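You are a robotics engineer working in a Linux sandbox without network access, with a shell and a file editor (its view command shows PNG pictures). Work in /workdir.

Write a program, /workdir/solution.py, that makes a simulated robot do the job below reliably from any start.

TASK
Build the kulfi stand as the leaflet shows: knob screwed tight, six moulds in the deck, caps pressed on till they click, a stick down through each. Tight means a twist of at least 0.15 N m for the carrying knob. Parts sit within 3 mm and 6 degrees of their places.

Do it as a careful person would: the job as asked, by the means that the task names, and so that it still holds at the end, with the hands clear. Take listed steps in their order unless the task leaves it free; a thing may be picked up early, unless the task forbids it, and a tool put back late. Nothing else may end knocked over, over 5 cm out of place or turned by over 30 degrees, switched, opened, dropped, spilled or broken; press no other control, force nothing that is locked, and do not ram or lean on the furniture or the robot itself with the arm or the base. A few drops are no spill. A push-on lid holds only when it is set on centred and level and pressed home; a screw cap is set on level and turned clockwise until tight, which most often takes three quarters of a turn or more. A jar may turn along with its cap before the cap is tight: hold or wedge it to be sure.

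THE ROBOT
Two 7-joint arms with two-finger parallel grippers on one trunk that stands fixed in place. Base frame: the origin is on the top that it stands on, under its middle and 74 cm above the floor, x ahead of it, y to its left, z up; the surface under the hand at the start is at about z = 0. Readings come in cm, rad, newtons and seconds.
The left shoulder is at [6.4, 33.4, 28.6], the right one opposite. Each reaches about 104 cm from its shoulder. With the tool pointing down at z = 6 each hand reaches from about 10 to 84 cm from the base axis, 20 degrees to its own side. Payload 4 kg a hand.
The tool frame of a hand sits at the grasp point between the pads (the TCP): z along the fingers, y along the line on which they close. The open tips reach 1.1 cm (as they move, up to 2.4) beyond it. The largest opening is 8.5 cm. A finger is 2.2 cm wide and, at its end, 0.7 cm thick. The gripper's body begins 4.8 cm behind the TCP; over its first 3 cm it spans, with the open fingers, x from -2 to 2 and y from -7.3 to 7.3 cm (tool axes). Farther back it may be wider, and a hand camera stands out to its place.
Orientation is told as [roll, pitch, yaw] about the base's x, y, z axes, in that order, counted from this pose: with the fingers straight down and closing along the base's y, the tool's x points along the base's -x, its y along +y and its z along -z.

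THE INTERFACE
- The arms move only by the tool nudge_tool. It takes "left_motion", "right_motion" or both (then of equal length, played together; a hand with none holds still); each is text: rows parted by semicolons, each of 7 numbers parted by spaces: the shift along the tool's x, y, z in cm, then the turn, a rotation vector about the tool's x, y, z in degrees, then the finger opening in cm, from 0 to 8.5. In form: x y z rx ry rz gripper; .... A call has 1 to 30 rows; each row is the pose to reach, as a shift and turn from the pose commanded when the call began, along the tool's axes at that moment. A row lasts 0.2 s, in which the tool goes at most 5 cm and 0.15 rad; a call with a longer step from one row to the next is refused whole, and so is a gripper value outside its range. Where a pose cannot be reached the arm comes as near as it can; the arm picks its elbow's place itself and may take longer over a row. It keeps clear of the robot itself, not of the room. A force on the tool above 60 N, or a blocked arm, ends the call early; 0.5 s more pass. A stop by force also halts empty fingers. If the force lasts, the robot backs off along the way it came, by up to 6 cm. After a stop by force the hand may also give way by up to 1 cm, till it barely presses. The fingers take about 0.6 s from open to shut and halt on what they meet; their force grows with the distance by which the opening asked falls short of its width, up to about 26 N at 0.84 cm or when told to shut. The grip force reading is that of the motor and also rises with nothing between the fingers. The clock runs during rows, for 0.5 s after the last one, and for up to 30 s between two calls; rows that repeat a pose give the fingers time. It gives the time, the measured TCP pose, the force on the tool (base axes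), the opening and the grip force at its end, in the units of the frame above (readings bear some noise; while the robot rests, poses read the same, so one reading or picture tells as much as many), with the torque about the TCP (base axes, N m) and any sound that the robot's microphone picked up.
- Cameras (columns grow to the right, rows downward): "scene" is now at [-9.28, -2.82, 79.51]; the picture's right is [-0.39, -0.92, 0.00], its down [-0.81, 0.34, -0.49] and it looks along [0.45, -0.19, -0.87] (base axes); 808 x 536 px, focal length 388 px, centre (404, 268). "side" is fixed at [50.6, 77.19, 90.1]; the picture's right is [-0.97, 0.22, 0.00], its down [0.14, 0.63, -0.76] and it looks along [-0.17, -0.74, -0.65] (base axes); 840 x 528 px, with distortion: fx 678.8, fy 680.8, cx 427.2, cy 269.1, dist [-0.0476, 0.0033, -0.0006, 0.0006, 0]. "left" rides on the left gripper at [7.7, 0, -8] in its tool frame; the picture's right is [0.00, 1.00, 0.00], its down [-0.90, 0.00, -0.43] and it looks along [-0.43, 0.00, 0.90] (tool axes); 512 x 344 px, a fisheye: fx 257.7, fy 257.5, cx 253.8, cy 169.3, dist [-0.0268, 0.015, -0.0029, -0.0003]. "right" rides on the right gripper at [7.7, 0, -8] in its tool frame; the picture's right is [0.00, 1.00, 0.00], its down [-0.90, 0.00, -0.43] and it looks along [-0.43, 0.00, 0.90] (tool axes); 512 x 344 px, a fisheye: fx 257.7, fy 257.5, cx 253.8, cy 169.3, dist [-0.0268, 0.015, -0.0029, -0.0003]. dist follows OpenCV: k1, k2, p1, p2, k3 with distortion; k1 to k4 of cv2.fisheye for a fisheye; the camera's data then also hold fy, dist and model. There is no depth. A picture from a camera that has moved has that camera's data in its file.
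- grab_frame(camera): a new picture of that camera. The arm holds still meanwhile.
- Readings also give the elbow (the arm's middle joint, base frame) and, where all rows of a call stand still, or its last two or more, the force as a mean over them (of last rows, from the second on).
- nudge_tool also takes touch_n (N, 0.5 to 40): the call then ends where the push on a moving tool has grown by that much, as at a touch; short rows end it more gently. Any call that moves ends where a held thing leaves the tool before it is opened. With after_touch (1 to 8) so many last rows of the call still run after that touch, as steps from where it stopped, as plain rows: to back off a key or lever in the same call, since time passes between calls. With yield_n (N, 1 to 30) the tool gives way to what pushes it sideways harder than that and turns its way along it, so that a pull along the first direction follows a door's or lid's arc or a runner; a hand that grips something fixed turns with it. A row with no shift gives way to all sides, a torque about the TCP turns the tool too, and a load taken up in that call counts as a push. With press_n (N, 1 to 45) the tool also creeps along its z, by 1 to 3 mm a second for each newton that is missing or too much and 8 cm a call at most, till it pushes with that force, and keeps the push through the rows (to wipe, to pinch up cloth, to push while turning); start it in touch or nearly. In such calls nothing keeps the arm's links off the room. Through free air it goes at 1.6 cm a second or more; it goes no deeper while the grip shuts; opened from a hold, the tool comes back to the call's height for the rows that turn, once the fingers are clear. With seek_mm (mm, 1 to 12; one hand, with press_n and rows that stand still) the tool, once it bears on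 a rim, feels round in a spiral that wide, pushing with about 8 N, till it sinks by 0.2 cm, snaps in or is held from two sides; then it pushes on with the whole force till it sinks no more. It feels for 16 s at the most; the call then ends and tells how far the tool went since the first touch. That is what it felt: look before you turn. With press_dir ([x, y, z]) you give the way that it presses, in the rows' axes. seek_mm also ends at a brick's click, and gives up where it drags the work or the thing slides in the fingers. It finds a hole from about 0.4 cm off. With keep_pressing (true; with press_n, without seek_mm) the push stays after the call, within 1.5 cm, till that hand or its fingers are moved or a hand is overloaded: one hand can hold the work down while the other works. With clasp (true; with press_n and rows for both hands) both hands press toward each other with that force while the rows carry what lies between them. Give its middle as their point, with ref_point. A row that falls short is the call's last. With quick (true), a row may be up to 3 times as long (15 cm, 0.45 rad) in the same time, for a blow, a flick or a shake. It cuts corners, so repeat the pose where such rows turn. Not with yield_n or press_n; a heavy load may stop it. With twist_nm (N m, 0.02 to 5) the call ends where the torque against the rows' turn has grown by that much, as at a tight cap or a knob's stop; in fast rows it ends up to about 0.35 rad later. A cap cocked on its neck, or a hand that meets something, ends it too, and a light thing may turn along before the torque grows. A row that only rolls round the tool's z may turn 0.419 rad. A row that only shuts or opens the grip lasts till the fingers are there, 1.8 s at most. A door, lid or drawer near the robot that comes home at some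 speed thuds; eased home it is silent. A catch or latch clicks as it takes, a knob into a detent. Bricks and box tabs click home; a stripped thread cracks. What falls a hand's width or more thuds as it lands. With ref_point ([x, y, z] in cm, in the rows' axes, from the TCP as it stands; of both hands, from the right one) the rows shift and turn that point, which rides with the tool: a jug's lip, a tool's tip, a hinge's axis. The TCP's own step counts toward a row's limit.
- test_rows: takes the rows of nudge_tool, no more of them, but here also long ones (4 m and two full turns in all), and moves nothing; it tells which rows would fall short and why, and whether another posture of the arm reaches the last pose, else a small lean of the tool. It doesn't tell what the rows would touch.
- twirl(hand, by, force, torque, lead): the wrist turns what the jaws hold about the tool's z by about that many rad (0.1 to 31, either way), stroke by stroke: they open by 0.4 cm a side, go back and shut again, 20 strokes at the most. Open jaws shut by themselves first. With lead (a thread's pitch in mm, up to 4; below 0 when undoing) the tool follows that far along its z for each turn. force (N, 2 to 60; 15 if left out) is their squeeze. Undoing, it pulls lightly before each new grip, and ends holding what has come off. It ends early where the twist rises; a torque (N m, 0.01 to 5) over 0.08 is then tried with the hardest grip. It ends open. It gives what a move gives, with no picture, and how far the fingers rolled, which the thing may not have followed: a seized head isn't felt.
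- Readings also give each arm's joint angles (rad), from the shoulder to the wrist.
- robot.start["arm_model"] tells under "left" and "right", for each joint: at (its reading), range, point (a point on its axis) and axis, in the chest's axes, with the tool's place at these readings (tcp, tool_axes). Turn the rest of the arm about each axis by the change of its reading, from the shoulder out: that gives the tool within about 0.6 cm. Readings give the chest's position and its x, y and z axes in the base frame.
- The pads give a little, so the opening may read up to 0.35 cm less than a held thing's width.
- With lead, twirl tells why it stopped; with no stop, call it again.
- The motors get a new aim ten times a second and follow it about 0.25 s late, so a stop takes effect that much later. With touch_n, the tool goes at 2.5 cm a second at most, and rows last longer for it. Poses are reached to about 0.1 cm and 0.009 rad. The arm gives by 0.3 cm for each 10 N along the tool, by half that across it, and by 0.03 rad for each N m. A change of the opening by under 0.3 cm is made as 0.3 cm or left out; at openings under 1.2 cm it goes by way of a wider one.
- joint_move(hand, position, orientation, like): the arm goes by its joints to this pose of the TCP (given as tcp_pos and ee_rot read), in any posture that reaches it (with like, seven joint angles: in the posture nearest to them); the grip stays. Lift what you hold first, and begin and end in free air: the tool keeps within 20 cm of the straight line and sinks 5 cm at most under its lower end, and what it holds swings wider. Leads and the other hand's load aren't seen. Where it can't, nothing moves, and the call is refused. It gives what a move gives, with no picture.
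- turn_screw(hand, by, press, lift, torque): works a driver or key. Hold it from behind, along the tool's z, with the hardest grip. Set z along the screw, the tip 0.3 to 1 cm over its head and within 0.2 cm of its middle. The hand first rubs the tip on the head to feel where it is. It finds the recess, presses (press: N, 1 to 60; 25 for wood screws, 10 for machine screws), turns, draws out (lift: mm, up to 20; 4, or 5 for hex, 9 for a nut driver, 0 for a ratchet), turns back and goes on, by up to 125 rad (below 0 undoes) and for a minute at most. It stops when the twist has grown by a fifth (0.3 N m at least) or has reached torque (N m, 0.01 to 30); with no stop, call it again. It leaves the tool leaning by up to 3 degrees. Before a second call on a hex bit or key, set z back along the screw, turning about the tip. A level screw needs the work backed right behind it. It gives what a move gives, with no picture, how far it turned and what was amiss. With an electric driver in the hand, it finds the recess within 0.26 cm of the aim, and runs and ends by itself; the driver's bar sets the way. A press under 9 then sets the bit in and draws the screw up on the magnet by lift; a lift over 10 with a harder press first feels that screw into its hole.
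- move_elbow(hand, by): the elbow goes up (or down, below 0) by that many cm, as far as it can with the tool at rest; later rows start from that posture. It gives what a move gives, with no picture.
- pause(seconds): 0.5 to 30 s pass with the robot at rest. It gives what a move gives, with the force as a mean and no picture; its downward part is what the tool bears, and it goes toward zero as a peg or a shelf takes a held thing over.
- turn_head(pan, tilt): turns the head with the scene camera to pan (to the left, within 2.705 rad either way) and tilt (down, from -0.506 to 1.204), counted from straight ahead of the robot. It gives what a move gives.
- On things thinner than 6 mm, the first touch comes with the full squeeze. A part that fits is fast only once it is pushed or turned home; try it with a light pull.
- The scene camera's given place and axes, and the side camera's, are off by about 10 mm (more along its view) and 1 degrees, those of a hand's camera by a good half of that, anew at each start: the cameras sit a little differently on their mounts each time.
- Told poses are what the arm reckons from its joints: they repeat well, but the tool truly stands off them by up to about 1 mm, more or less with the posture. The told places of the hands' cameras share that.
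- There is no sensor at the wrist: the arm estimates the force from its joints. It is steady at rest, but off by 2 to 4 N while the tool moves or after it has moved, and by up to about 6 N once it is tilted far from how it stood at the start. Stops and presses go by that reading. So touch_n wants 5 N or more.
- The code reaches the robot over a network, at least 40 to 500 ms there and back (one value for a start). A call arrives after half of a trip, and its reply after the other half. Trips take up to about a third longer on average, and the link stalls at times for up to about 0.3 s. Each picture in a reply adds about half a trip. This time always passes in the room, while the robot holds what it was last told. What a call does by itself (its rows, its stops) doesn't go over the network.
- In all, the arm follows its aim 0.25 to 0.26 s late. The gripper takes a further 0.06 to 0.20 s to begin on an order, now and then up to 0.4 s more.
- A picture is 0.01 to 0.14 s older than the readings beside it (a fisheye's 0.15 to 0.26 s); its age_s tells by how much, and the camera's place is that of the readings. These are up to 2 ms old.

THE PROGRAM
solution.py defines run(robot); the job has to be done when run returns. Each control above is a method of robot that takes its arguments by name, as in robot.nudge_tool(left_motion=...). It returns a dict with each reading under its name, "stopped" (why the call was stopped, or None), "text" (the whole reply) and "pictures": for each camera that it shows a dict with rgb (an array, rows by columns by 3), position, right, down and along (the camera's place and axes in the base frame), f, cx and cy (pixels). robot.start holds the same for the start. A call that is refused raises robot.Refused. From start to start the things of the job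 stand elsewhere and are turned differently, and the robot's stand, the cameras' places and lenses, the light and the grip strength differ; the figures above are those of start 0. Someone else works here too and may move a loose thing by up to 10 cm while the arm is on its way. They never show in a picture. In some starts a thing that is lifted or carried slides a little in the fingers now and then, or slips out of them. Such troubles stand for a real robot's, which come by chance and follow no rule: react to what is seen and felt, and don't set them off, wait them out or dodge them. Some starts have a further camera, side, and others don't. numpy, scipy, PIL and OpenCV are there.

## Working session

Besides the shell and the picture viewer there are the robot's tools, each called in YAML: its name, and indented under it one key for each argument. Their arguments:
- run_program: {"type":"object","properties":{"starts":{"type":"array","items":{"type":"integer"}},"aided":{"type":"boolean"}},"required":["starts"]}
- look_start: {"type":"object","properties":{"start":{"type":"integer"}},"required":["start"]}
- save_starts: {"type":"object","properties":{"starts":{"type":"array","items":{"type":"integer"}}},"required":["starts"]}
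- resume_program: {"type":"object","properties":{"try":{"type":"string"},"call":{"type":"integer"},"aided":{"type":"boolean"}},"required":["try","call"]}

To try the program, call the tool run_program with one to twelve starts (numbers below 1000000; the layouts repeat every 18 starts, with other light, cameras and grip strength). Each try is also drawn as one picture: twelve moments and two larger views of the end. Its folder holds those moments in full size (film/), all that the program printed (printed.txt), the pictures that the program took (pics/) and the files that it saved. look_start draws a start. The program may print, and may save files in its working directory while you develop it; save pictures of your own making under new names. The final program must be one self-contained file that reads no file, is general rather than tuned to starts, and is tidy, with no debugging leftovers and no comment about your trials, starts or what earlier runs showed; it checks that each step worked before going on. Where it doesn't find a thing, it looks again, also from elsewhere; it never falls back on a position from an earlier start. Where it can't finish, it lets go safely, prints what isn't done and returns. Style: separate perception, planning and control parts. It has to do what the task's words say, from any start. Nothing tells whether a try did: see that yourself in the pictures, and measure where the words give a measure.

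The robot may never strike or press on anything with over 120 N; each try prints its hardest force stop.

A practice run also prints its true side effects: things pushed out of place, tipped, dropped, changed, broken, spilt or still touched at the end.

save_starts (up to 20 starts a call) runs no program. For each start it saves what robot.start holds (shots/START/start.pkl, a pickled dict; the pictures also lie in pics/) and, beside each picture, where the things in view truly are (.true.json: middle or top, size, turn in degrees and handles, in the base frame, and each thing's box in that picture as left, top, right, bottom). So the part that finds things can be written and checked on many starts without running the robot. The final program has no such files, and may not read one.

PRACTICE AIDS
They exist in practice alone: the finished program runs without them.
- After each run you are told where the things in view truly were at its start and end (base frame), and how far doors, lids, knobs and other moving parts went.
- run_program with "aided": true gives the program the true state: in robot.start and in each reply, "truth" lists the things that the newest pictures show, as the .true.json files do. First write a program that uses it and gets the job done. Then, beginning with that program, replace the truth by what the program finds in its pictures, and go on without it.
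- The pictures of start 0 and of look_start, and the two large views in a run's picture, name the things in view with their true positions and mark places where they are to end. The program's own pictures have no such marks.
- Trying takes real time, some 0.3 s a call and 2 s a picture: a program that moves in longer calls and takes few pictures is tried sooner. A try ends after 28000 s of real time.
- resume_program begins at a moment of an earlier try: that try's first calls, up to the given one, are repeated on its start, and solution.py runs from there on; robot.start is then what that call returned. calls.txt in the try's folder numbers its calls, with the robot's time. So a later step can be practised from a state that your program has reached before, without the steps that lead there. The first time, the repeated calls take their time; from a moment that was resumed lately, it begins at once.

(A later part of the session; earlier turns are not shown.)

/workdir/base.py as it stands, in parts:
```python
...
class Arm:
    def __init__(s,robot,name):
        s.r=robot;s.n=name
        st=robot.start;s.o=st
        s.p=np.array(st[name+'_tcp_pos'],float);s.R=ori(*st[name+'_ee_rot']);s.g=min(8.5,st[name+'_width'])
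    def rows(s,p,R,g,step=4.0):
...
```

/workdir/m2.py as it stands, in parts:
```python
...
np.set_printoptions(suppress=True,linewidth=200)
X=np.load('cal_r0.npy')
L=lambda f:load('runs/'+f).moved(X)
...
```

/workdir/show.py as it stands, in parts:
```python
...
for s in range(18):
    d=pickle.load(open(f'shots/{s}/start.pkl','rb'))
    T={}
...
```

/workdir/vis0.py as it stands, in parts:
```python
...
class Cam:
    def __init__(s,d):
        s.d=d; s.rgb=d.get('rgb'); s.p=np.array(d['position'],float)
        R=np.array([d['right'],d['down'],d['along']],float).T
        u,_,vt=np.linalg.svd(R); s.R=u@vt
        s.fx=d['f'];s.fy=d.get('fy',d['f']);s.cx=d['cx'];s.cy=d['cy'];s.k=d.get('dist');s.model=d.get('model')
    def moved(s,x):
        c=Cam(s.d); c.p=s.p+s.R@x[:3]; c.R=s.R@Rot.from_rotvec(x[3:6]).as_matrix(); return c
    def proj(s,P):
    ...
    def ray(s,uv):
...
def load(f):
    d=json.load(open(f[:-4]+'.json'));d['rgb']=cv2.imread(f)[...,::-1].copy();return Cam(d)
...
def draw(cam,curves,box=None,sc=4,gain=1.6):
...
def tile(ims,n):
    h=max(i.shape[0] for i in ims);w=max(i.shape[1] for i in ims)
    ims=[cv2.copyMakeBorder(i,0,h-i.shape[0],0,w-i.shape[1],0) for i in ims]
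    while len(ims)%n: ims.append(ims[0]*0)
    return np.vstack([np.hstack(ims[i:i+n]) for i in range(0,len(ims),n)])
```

resume_program:
  try: "007_start0"
  call: 74
  aided: true

```text
start 0: the program ran to its end; ended at 404 s after 111 calls; force stops 0; side effects: none; picture: runs/008_start0/film.png
truly, at the start (base frame, cm): kulfi stand base middle [37.8, -23.0, 4.4], turned -90.0 degrees; six-hole deck middle [48.6, 7.3, 1.1], turned -91.0 degrees; kulfi mould middle [7.6, -13.6, 4.3], turned -83.0 degrees; bamboo stick middle [47.2, -48.8, 7.4], turned 85.0 degrees; kulfi mould middle [47.4, -6.7, 4.3], turned -73.0 degrees; bamboo stick middle [46.8, -53.3, 7.4], turned 85.0 degrees; kulfi mould middle [9.5, 3.3, 4.3], turned 13.0 degrees; bamboo stick middle [46.4, -57.8, 7.4], turned 85.0 degrees; kulfi mould middle [32.0, 1.2, 4.3], turned -90.0 degrees; bamboo stick middle [51.2, -49.2, 7.4], turned 85.0 degrees; kulfi mould middle [39.9, -9.3, 4.3], turned 159.0 degrees; bamboo stick middle [50.8, -53.6, 7.4], turned 85.0 degrees; kulfi mould middle [25.9, -3.1, 4.3], turned -86.0 degrees; bamboo stick middle [50.4, -58.1, 7.4], turned 85.0 degrees; carrying knob middle [42.8, -39.5, 1.4], turned -77.0 degrees; mould cap middle [15.2, -24.1, 1.0], turned 163.0 degrees
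truly, at the end (base frame, cm): kulfi stand base middle [37.7, -22.9, 4.4], turned -97.0 degrees; six-hole deck middle [37.7, -22.9, 6.5], turned -98.0 degrees; kulfi mould middle [7.6, -13.6, 4.3], turned -83.0 degrees; bamboo stick middle [45.8, -16.1, 0.3], turned 42.0 degrees; kulfi mould middle [47.4, -6.7, 4.3], turned -73.0 degrees; bamboo stick middle [40.1, -6.6, 0.3], turned 34.0 degrees; kulfi mould middle [9.5, 3.3, 4.3], turned 13.0 degrees; bamboo stick middle [46.4, -57.8, 7.4], turned 85.0 degrees; kulfi mould middle [35.4, -16.8, 4.9], turned -117.0 degrees; bamboo stick middle [51.2, -49.1, 7.4], turned 85.0 degrees; kulfi mould middle [41.8, -17.7, 4.9], turned 134.0 degrees; bamboo stick middle [50.8, -53.6, 7.4], turned 85.0 degrees; kulfi mould middle [25.9, -3.1, 4.3], turned -86.0 degrees; bamboo stick middle [50.4, -58.1, 7.4], turned 85.0 degrees; carrying knob middle [37.7, -22.9, 9.0], turned -166.0 degrees; mould cap middle [15.2, -24.1, 1.0], turned 163.0 degrees
] w 1.98 0.1 q [0.4, 0.26, 0.0, 1.77, -0.0, 1.11, -0.55] t 384.2 
     | heard: thud
r go [ 41.94 -17.73  30.32] g2  -> [41.83, -17.72, 30.41] [-0.006, 0.002, 2.993] F [0.0, -0.4, -0.9] M [0.0, -0.08, -0.08] w 1.98 0.1 q [0.4, 0.2, 0.0, 1.64, -0.0, 1.3, -0.55] t 385.2 
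     T bamboo stick [45.8, -16.1, 0.3] 90 [-0.1, 0.7]
r fly [ 46.8 -53.3  20. ] -> [46.84, -53.23, 20.2] [0.0, 0.002, 1.506] F [-0.2, 1.0, -0.2] M [-0.05, -0.12, -0.02] w 2.5 0.0 q [-0.15, 0.46, 0.45, 1.65, -0.22, 1.08, -0.97] t 389.0 
r go [ 46.8 -53.3  14.8] g2.5  -> [46.8, -53.3, 14.97] [0.0, 0.002, 1.504] F [-0.1, -0.5, 0.6] M [-0.09, -0.23, -0.19] w 2.5 0.2 q [-0.18, 0.53, 0.43, 1.73, -0.26, 0.94, -0.93] t 390.3 
r go [ 46.8 -53.3  14.8] g0  -> [46.81, -53.29, 15.01] [0.0, 0.002, 1.504] F [-0.1, -0.3, 1.0] M [-0.13, -0.23, -0.2] w 0.58 24.6 q [-0.18, 0.53, 0.43, 1.73, -0.26, 0.94, -0.93] t 392.7 
r go [ 46.8 -53.3  27. ] g0  -> [46.82, -53.32, 27.21] [-0.002, 0.002, 1.504] F [0.1, 0.5, 0.2] M [-0.12, 0.07, -0.04] w 0.58 24.3 q [-0.14, 0.39, 0.47, 1.51, -0.18, 1.28, -1.0] t 394.3 
     T bamboo stick [46.8, -53.3, 19.5] 0 [12.8, 26.3]
r fly [ 35.51 -16.8   26.  ] -> [35.36, -16.82, 26.03] [0.005, -0.003, 3.004] F [0.2, -1.2, 0.1] M [0.16, -0.11, -0.02] w 0.58 24.6 q [0.46, 0.13, -0.04, 1.88, 0.01, 1.14, -0.65] t 397.8 
     T bamboo stick [35.3, -16.9, 18.4] 1 [11.6, 25.1]
r go [ 35.51 -16.8   22.  ] g0 {'touch_n': 6} -> [35.42, -16.8, 24.52] [0.004, 0.0, 3.004] F [0.0, -0.7, 1.1] M [0.06, -0.13, -0.11] w 0.58 24.2 q [0.46, 0.14, -0.05, 1.92, 0.01, 1.09, -0.65] t 399.7 stopped in row 1 (right hand): the force on the tool changed by as much as was asked; the 
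     T bamboo stick [35.3, -16.8, 16.9] 1 [10.1, 23.6]
r go [ 35.42 -16.8   14.52] g0 {'touch_n': 10} -> [35.43, -16.81, 24.51] [0.004, 0.0, 3.002] F [0.3, -0.4, 2.2] M [0.09, -0.1, -0.1] w 0.58 23.9 q [0.46, 0.14, -0.05, 1.92, 0.01, 1.08, -0.65] t 401.1 stopped in row 1 (right hand): the force on the tool changed by as much as was asked; the 
     T bamboo stick [35.2, -16.8, 16.9] 2 [10.2, 23.7]
r go [ 35.43 -16.81  24.51] g2  -> [35.42, -16.83, 24.5] [0.004, 0.0, 3.002] F [0.4, -0.4, 0.9] M [0.05, -0.1, -0.1] w 1.98 0.0 q [0.46, 0.14, -0.05, 1.92, 0.01, 1.08, -0.65] t 402.3 
     | heard: thud
r go [ 35.43 -16.81  30.51] g2  -> [35.36, -16.81, 30.52] [0.002, 0.0, 3.002] F [0.6, -0.4, -0.6] M [-0.03, -0.08, -0.2] w 1.98 0.0 q [0.46, 0.08, -0.05, 1.78, 0.0, 1.28, -0.65] t 403.3 
     T bamboo stick [45.8, -16.1, 0.3] 90 [-0.1, 0.7]
```

```bash
cd /workdir; cat runs/008_start0/printed.txt | sed 's/ M \[[^]]*\]//; s/ q \[[^]]*\]//; s/\] \[[^]]*\] F/] F/; s/  */ /g; s/stopped in row . (right hand): the//' | cut -c1-170 | grep -v "^r fly"
```

```text
r go [ 37.73 -22.87 20.64] g4.51 -> [37.67, -22.93, 20.66] F [-0.2, -0.9, -0.2] w 4.51 0.0 t 284.7 
r jm [ 37.8 -23. 21. ] like [0.3, 0.18, 0.0, 2.0, -0.0, 0.96, -0.31] -> [37.87, -23.03, 21.05] F [-0.1, 0.4, -0.1] w 4.51 0.0 t 288.5 
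r go [39.9 -9.3 12. ] g6.5 -> [39.94, -9.28, 11.98] F [-0.7, -1.0, -0.5] w 6.53 0.1 t 291.3 
r go [39.9 -9.3 8.8] g6.5 -> [39.93, -9.28, 8.78] F [-0.2, 0.4, 0.7] w 6.53 0.0 t 292.3 
r go [39.9 -9.3 8.8] g0 -> [39.92, -9.29, 8.83] F [0.3, -0.7, 1.3] w 4.32 25.6 t 293.7 
r go [39.9 -9.3 22. ] g0 -> [39.89, -9.32, 22.02] F [0.1, -0.2, -1.2] w 4.32 25.8 t 295.4 
 T kulfi mould [39.8, -9.3, 17.5] 1 [13.2, 21.7]
 T kulfi mould [41.8, -17.8, 14.4] 0 [10.2, 18.7]
r go [ 41.82 -17.77 13. ] g0 -> [41.82, -17.78, 12.97] F [0.4, 0.4, -0.1] w 4.32 25.4 t 298.2 
r go [ 41.82 -17.77 8. ] g0 {'touch_n': 6} -> [41.83, -17.79, 9.42] F [-0.3, -1.0, 1.0] w 4.32 26.0 t 300.7  force on the tool changed by as much as was asked; the 
 T kulfi mould [41.7, -17.8, 4.9] 1 [0.6, 9.2]
r go [ 41.83 -17.79 9.42] g6 -> [41.82, -17.8, 9.41] F [-0.4, -1.0, 0.8] w 6.05 0.1 t 301.9 
 T kulfi mould [41.7, -17.8, 4.9] 1 [0.6, 9.2]
r go [ 41.83 -17.79 15.42] g6 -> [41.73, -17.74, 15.46] F [-0.1, 0.1, -0.2] w 6.05 0.1 t 303.0 
r go [ 41.83 -17.79 20.42] g6 -> [41.77, -17.75, 20.45] F [1.1, 0.5, 0.5] w 6.05 0.1 t 304.2 
r go [32. 1.2 12. ] g6.5 -> [32.06, 1.23, 11.89] F [0.5, -0.7, 0.6] w 6.56 0.0 t 308.2 
r go [32. 1.2 8.8] g6.5 -> [32.05, 1.2, 8.64] F [0.6, -1.4, 1.2] w 6.53 0.0 t 309.2 
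r go [32. 1.2 8.8] g0 -> [32.03, 1.2, 8.67] F [0.8, -1.4, 0.9] w 4.29 25.5 t 311.1 
r go [32. 1.2 22. ] g0 -> [32.01, 1.3, 21.98] F [-0.5, -1.2, -0.2] w 4.29 26.3 t 312.8 
 T kulfi mould [32.0, 1.3, 17.6] 0 [13.3, 21.8]
 T kulfi mould [35.4, -16.7, 14.5] 0 [10.3, 18.8]
r go [ 35.51 -16.8 13. ] g0 -> [35.5, -16.76, 12.91] F [-0.6, 0.3, 0.4] w 4.29 25.8 t 316.1 
r go [ 35.51 -16.8 8. ] g0 {'touch_n': 6} -> [35.43, -16.75, 9.24] F [1.0, -0.6, 1.0] w 4.29 25.6 t 318.6  force on the tool changed by as much as was asked; the 
 T kulfi mould [35.4, -16.8, 4.9] 0 [0.6, 9.1]
r go [ 35.43 -16.75 9.24] g6 -> [35.52, -16.79, 9.24] F [0.1, -0.6, 0.4] w 6.02 0.2 t 319.9 
 T kulfi mould [35.4, -16.8, 4.9] 0 [0.6, 9.1]
r go [ 35.43 -16.75 15.24] g6 -> [35.47, -16.75, 15.31] F [-1.1, 0.1, 1.2] w 6.02 0.0 t 320.9 
r go [ 35.43 -16.75 20.24] g6 -> [35.52, -16.76, 20.28] F [0.9, 0.1, -0.3] w 6.02 0.1 t 322.1 
r go [ 34.69 -47.96 6. ] g7 -> [34.72, -48.07, 6.09] F [-0.5, 0.9, 1.7] w 6.94 0.1 t 326.5 
r go [ 34.69 -47.96 2.3 ] g7 -> [34.76, -48.07, 2.5] F [0.1, 0.3, 1.0] w 7.01 0.0 t 327.5 
r go [ 34.69 -47.96 2.3 ] g0 -> [34.73, -48.01, 2.63] F [-1.1, 0.5, 3.1] w 4.99 25.5 t 329.0 
r go [ 34.69 -47.96 16. ] g0 -> [34.77, -48.0, 16.18] F [0.1, 0.1, 0.2] w 4.99 25.7 t 330.9 
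r go [ 41.82 -17.77 9. ] g0 {'touch_n': 6} -> [41.91, -17.79, 11.7] F [0.1, -0.8, 0.9] w 4.96 24.8 t 335.6  force on the tool changed by as much as was asked; the 
 T kulfi mould [41.7, -17.8, 4.9] 0 [0.6, 9.1]
r go [ 41.91 -17.79 11.5 ] g0 -> [41.92, -17.79, 11.7] F [-1.1, -1.1, 4.8] w 4.96 24.8 t 337.1 
r go [ 41.91 -17.79 11.3 ] g0 -> [41.96, -17.78, 11.69] F [-1.7, -1.8, 9.4] w 4.96 25.4 t 338.3 
r go [ 41.91 -17.79 11.1 ] g0 -> [41.97, -17.76, 11.71] F [-2.2, -2.6, 13.8] w 4.96 25.1 t 339.5 
r go [ 41.97 -17.76 11.51] g0 -> [41.96, -17.74, 11.69] F [-2.0, -3.1, 15.8] w 4.99 25.2 t 340.7 
r go [ 41.97 -17.76 11.31] g0 -> [42.08, -17.8, 11.33] F [0.4, -1.9, 13.9] w 4.99 25.8 t 342.0 
 T kulfi mould [41.8, -17.7, 4.8] 0 [0.6, 9.1]
r go [ 41.97 -17.76 11.31] g6.2 -> [42.06, -17.81, 11.33] F [0.6, 0.1, 2.2] w 6.21 0.1 t 343.8 
r go [ 41.97 -17.76 16.31] g6.2 -> [41.85, -17.82, 15.78] F [0.1, -0.8, 0.2] w 6.21 0.1 t 344.8 
r go [ 41.85 -17.82 20.78] g6.2 -> [41.82, -17.77, 20.75] F [-0.8, -0.6, 0.1] w 6.21 0.0 t 346.1 
r go [ 21.99 -11.46 6. ] g7 -> [21.98, -11.47, 5.96] F [0.9, 0.8, 0.7] w 7.01 0.0 t 349.7 
r go [ 21.99 -11.46 2.3 ] g7 -> [21.97, -11.46, 2.21] F [-0.4, 0.2, 0.4] w 7.01 0.1 t 350.8 
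r go [ 21.99 -11.46 2.3 ] g0 -> [21.97, -11.47, 2.23] F [0.0, 0.2, 0.0] w 4.96 26.1 t 352.2 
r go [ 21.99 -11.46 16. ] g0 -> [21.97, -11.45, 16.03] F [0.0, 0.2, -0.5] w 4.96 25.6 t 353.8 
r go [ 35.51 -16.8 9. ] g0 {'touch_n': 6} -> [35.55, -16.76, 11.3] F [-0.6, -1.2, 1.9] w 4.96 25.7 t 357.9  force on the tool changed by as much as was asked; the 
 T kulfi mould [35.4, -16.8, 4.9] 0 [0.6, 9.1]
r go [ 35.55 -16.76 11.1 ] g0 -> [35.58, -16.74, 11.29] F [-1.5, -1.2, 6.3] w 4.96 25.9 t 359.3 
r go [ 35.55 -16.76 10.9 ] g0 -> [35.61, -16.71, 11.25] F [-2.5, -1.3, 10.1] w 4.96 25.6 t 360.5 
r go [ 35.55 -16.76 10.7 ] g0 -> [35.62, -16.7, 11.15] F [-1.5, -0.5, 11.8] w 4.96 25.9 t 361.7 
r go [ 35.55 -16.76 10.5 ] g0 -> [35.62, -16.66, 11.04] F [-1.5, 0.1, 12.4] w 4.96 26.0 t 363.0 
r go [ 35.62 -16.66 10.84] g0 -> [35.66, -16.6, 10.86] F [-1.2, 0.2, 14.1] w 4.96 26.3 t 364.2 
 T kulfi mould [35.4, -16.7, 4.9] 1 [0.6, 9.2]
r go [ 35.62 -16.66 10.84] g6.2 -> [35.62, -16.64, 10.81] F [-1.0, -0.1, 1.9] w 6.21 0.0 t 366.1 
r go [ 35.62 -16.66 15.84] g6.2 -> [35.52, -16.79, 15.29] F [0.2, -0.3, 0.6] w 6.21 0.0 t 367.1 
r go [ 35.52 -16.79 20.29] g6.2 -> [35.55, -16.73, 20.31] F [-1.3, 0.2, 1.1] w 6.21 0.1 t 368.3 
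r go [ 47.2 -48.8 14.8] g2.5 -> [47.08, -48.83, 14.77] F [0.0, 0.1, -0.2] w 2.5 0.0 t 373.4 
r go [ 47.2 -48.8 14.8] g0 -> [47.07, -48.83, 14.8] F [-0.1, -0.1, -0.2] w 0.58 24.2 t 374.8 
r go [ 47.2 -48.8 27. ] g0 -> [47.09, -48.75, 27.07] F [-0.3, -0.5, 0.0] w 0.58 24.0 t 376.6 
 T bamboo stick [47.1, -48.7, 19.6] 0 [12.9, 26.4]
 T bamboo stick [41.8, -17.7, 18.6] 1 [11.8, 25.3]
r go [ 41.82 -17.77 22. ] g0 {'touch_n': 6} -> [41.87, -17.75, 24.42] F [-0.6, 0.5, 1.5] w 0.58 23.6 t 381.5  force on the tool changed by as much as was asked; the 
 T bamboo stick [41.8, -17.7, 17.0] 1 [10.2, 23.7]
r go [ 41.87 -17.75 14.42] g0 {'touch_n': 10} -> [41.94, -17.73, 24.32] F [-0.2, -0.9, -0.4] w 0.58 23.9 t 382.9  force on the tool changed by as much as was asked; the 
 T bamboo stick [41.7, -17.7, 17.1] 2 [10.3, 23.8]
r go [ 41.94 -17.73 24.32] g2 -> [41.84, -17.72, 24.34] F [0.1, -0.8, 0.0] w 1.98 0.1 t 384.2 
 | heard: thud
r go [ 41.94 -17.73 30.32] g2 -> [41.83, -17.72, 30.41] F [0.0, -0.4, -0.9] w 1.98 0.1 t 385.2 
 T bamboo stick [45.8, -16.1, 0.3] 90 [-0.1, 0.7]
r go [ 46.8 -53.3 14.8] g2.5 -> [46.8, -53.3, 14.97] F [-0.1, -0.5, 0.6] w 2.5 0.2 t 390.3 
r go [ 46.8 -53.3 14.8] g0 -> [46.81, -53.29, 15.01] F [-0.1, -0.3, 1.0] w 0.58 24.6 t 392.7 
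r go [ 46.8 -53.3 27. ] g0 -> [46.82, -53.32, 27.21] F [0.1, 0.5, 0.2] w 0.58 24.3 t 394.3 
 T bamboo stick [46.8, -53.3, 19.5] 0 [12.8, 26.3]
 T bamboo stick [35.3, -16.9, 18.4] 1 [11.6, 25.1]
r go [ 35.51 -16.8 22. ] g0 {'touch_n': 6} -> [35.42, -16.8, 24.52] F [0.0, -0.7, 1.1] w 0.58 24.2 t 399.7  force on the tool changed by as much as was asked; the 
 T bamboo stick [35.3, -16.8, 16.9] 1 [10.1, 23.6]
r go [ 35.42 -16.8 14.52] g0 {'touch_n': 10} -> [35.43, -16.81, 24.51] F [0.3, -0.4, 2.2] w 0.58 23.9 t 401.1  force on the tool changed by as much as was asked; the 
 T bamboo stick [35.2, -16.8, 16.9] 2 [10.2, 23.7]
r go [ 35.43 -16.81 24.51] g2 -> [35.42, -16.83, 24.5] F [0.4, -0.4, 0.9] w 1.98 0.0 t 402.3 
 | heard: thud
r go [ 35.43 -16.81 30.51] g2 -> [35.36, -16.81, 30.52] F [0.6, -0.4, -0.6] w 1.98 0.0 t 403.3 
 T bamboo stick [45.8, -16.1, 0.3] 90 [-0.1, 0.7]
```

```bash
cd /workdir; python3 -c "
from vis0 import *
import glob
fs=sorted(glob.glob('runs/008_start0/pics/*right.png'))
for i,f in enumerate(fs): print(i,f[-13:],end='; ')
"; python3 -c "
from vis0 import *
import glob
fs=sorted(glob.glob('runs/008_start0/pics/*right.png'))
sel=[3,5,15,16,17,18,24,25,27,28,29,30]
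o=1 if '000_' in fs[0] else 0
cv2.imwrite('v/a.png',tile([draw(load(fs[i-1+o]),[],box=(126,70,386,330),sc=1.6) for i in sel],4))
"
```

```text
0 096_right.png; 1 099_right.png; 2 102_right.png; 3 104_right.png; 4 106_right.png; 5 112_right.png; 6 116_right.png; 7 119_right.png; 8 121_right.png; 9 123_right.png; 10 129_right.png; 11 133_right.png; 12 136_right.png; 13 138_right.png; 14 140_right.png; 15 143_right.png; 16 149_right.png; 17 152_right.png; 18 156_right.png; 19 159_right.png; 20 162_right.png; 21 164_right.png; 22 166_right.png; 23 172_right.png; 24 175_right.png; 25 178_right.png; 26 181_right.png; 27 183_right.png; 28 185_right.png; 29 187_right.png; 30 189_right.png; 31 193_right.png; 32 195_right.png; 33 197_right.png; 34 199_right.png; 35 202_right.png; 36 204_right.png; 37 206_right.png; 38 210_right.png; 
```

View /workdir/v/a.png

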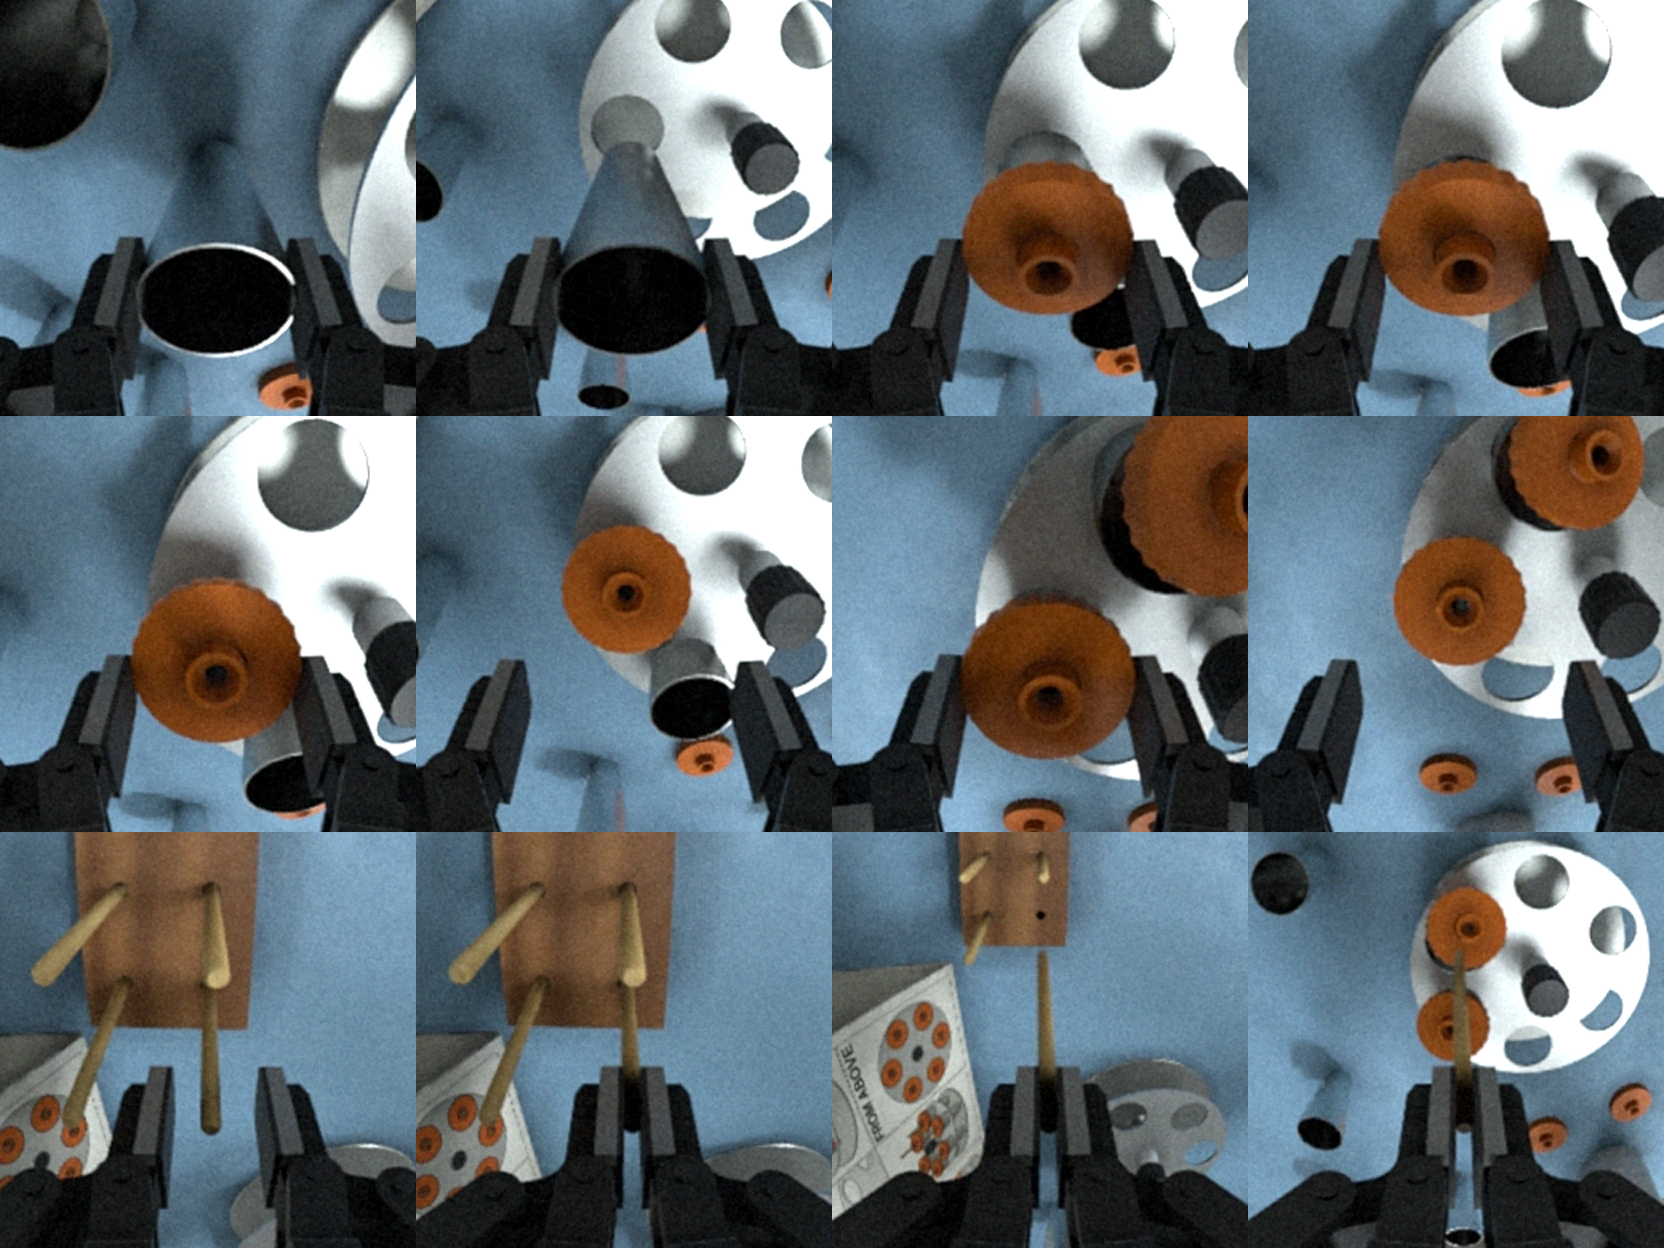

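```bash
cd /workdir; cat > m3.py <<'E'
from vis0 import *
import pickle
np.set_printoptions(suppress=True,linewidth=200,precision=2)
tops=[]
for s in range(18):
    d=pickle.load(open(f'shots/{s}/start.pkl','rb'));P=d['pictures']
    out=[s]
    for h in('left','right'):
        p=P[h];g=p['rgb'].max(2);yy,xx=np.nonzero(cv2.blur(g,(3,3))>25);r=np.hypot(xx-p['cx'],yy-p['cy']).max()
        R=Rot.from_euler('xyz',d[h+'_ee_rot']).as_matrix()@np.diag([-1,1,-1])
        out+=[p['rgb'].shape[:2],p['f'],round(r),R.T@(p['position']-np.array(d[h+'_tcp_pos'])),R.T@p['along']]
    print(*out,P['scene']['position'],P['scene']['f'],P['scene'].get('model'))
    c=Cam(P['scene']);X,Y=np.meshgrid(np.arange(80,-15,-.4),np.arange(70,-100,-.4),indexing='ij')
    uv=c.proj(np.stack([X,Y,0*X],-1)).astype(np.float32);t=cv2.remap(c.rgb[...,::-1],uv[...,0],uv[...,1],cv2.INTER_LINEAR)
    t=np.clip(t*1.4,0,255).astype(np.uint8)
    for x in (0,50,60,70): t[int((80-x)/.4),::4]=(0,255,0)
    cv2.putText(t,str(s),(5,20),0,.7,(0,255,255),2);tops.append(t)
cv2.imwrite('v/a.png',tile(tops[:16],4))
X=np.load('cal_r0.npy');a=load('runs/003_start0/pics/006_right.png').moved(X);b=load('runs/003_start0/pics/008_right.png').moved(X)
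def tri(u,v):
    u=(1023.5-np.array(u[0]))/2-.25,(687.5-u[1])/2-.25;v=(1023.5-(v[0]-1024))/2-.25,(687.5-v[1])/2-.25
    A=[];B=[]
    for c,w in((a,u),(b,v)):
        r=c.ray(w);M=np.eye(3)-np.outer(r,r);A.append(M);B.append(M@c.p)
    return np.linalg.lstsq(np.vstack(A),np.concatenate(B),rcond=None)[0]
print('bottom left',tri((318,573),(1156,541)),'bottom right',tri((906,538),(1754,572)),'top mid 3|4',tri((818,128),(1590,122)),'top left',tri((300,85),(1140,128)))
E
python3 m3.py
```

```text
0 (344, 512) 257.7 285 [ 7.66  0.   -8.  ] [-0.43 -0.    0.9 ] (344, 512) 257.7 285 [ 7.66 -0.02 -7.93] [-0.43 -0.    0.9 ] [-9.28 -2.82 79.51] 388.3 None
1 (344, 512) 257.7 286 [ 7.37 -0.03 -7.3 ] [-0.43 -0.    0.9 ] (344, 512) 257.7 285 [ 7.72 -0.04 -7.89] [-0.43 -0.    0.9 ] [-10.04  -2.46  78.82] 361.8 None
2 (344, 512) 257.7 286 [ 7.66  0.06 -8.  ] [-0.43 -0.    0.9 ] (344, 512) 257.7 285 [ 7.66 -0.01 -7.89] [-0.43 -0.    0.9 ] [-8.64  1.82 79.79] 413.7 None
3 (344, 512) 257.7 286 [ 7.65 -0.01 -8.01] [-0.43  0.    0.9 ] (344, 512) 257.7 285 [ 7.66 -0.02 -7.95] [-0.43  0.    0.9 ] [-9.42 -1.22 79.  ] 319.7 None
4 (344, 512) 257.7 285 [ 7.7   0.04 -8.  ] [-0.43 -0.    0.9 ] (344, 512) 257.7 285 [ 7.66  0.   -7.92] [-0.43  0.    0.9 ] [-9.2  -2.38 79.43] 307.1 None
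5 (344, 512) 257.7 285 [ 7.74 -0.03 -8.03] [-0.43 -0.    0.9 ] (344, 512) 257.7 286 [ 7.74 -0.01 -7.9 ] [-0.43  0.    0.9 ] [-10.65  -5.32  79.75] 377.6 None
6 (344, 512) 257.7 285 [ 7.74 -0.01 -8.01] [-0.43 -0.    0.9 ] (344, 512) 257.7 285 [ 7.72 -0.02 -7.95] [-0.43  0.    0.9 ] [-9.06 -1.16 79.28] 302.5 None
7 (344, 512) 257.7 285 [ 7.68 -0.04 -7.99] [-0.43  0.    0.9 ] (344, 512) 257.7 285 [ 7.67  0.   -7.95] [-0.43 -0.    0.9 ] [-9.68 -2.1  78.97] 332.2 None
8 (344, 512) 257.7 285 [ 7.71  0.   -8.  ] [-0.43 -0.    0.9 ] (344, 512) 257.7 285 [ 7.69  0.03 -7.92] [-0.43 -0.    0.9 ] [-9.43 -3.89 79.84] 363.7 None
9 (344, 512) 257.7 286 [ 7.68  0.02 -8.01] [-0.43  0.    0.9 ] (344, 512) 257.7 286 [ 7.65 -0.   -7.92] [-0.43  0.    0.9 ] [-9.12 -1.18 79.23] 417.3 None
10 (344, 512) 257.7 285 [ 7.71 -0.02 -8.  ] [-0.43  0.    0.9 ] (344, 512) 257.7 285 [ 7.73  0.   -7.89] [-0.43  0.    0.9 ] [-9.9  -5.3  80.27] 395.6 None
11 (344, 512) 257.7 285 [ 7.65  0.05 -8.  ] [-0.43 -0.    0.9 ] (344, 512) 257.7 286 [ 7.66  0.02 -7.88] [-0.43 -0.    0.9 ] [-9.36 -2.12 79.22] 397.4 None
12 (344, 512) 257.7 285 [ 7.68  0.03 -8.  ] [-0.43  0.    0.9 ] (344, 512) 257.7 285 [ 7.68  0.02 -7.89] [-0.43  0.    0.9 ] [-9.26 -4.77 80.53] 319.7 None
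13 (344, 512) 257.7 285 [ 7.7  -0.04 -8.03] [-0.43 -0.    0.9 ] (344, 512) 257.7 285 [ 7.74 -0.04 -7.87] [-0.43 -0.    0.9 ] [-9.43 -4.01 79.9 ] 370.5 None
14 (344, 512) 257.7 286 [ 7.68 -0.01 -8.01] [-0.43  0.    0.9 ] (344, 512) 257.7 285 [ 7.68 -0.03 -7.89] [-0.43 -0.    0.9 ] [-9.54 -3.68 79.65] 391.8 None
15 (344, 512) 257.7 285 [ 7.67  0.01 -8.01] [-0.43  0.    0.9 ] (344, 512) 257.7 285 [ 7.66  0.01 -7.92] [-0.43  0.    0.9 ] [-9.18 -1.13 79.19] 337.2 None
16 (344, 512) 257.7 285 [ 7.73  0.06 -8.04] [-0.43  0.    0.9 ] (344, 512) 257.7 285 [ 7.68  0.04 -7.9 ] [-0.43 -0.    0.9 ] [-9.35 -2.97 79.51] 309.6 None
17 (344, 512) 257.7 286 [ 7.76 -0.   -8.03] [-0.43 -0.    0.9 ] (344, 512) 257.7 285 [ 7.69 -0.01 -7.92] [-0.43  0.    0.9 ] [-9.9   0.7  78.59] 316.8 None
bottom left [55.31 -2.07  0.75] bottom right [ 55.3  -44.09   0.42] top mid 3|4 [ 67.8  -33.07  24.84] top left [70.67 -1.2  26.98]
```

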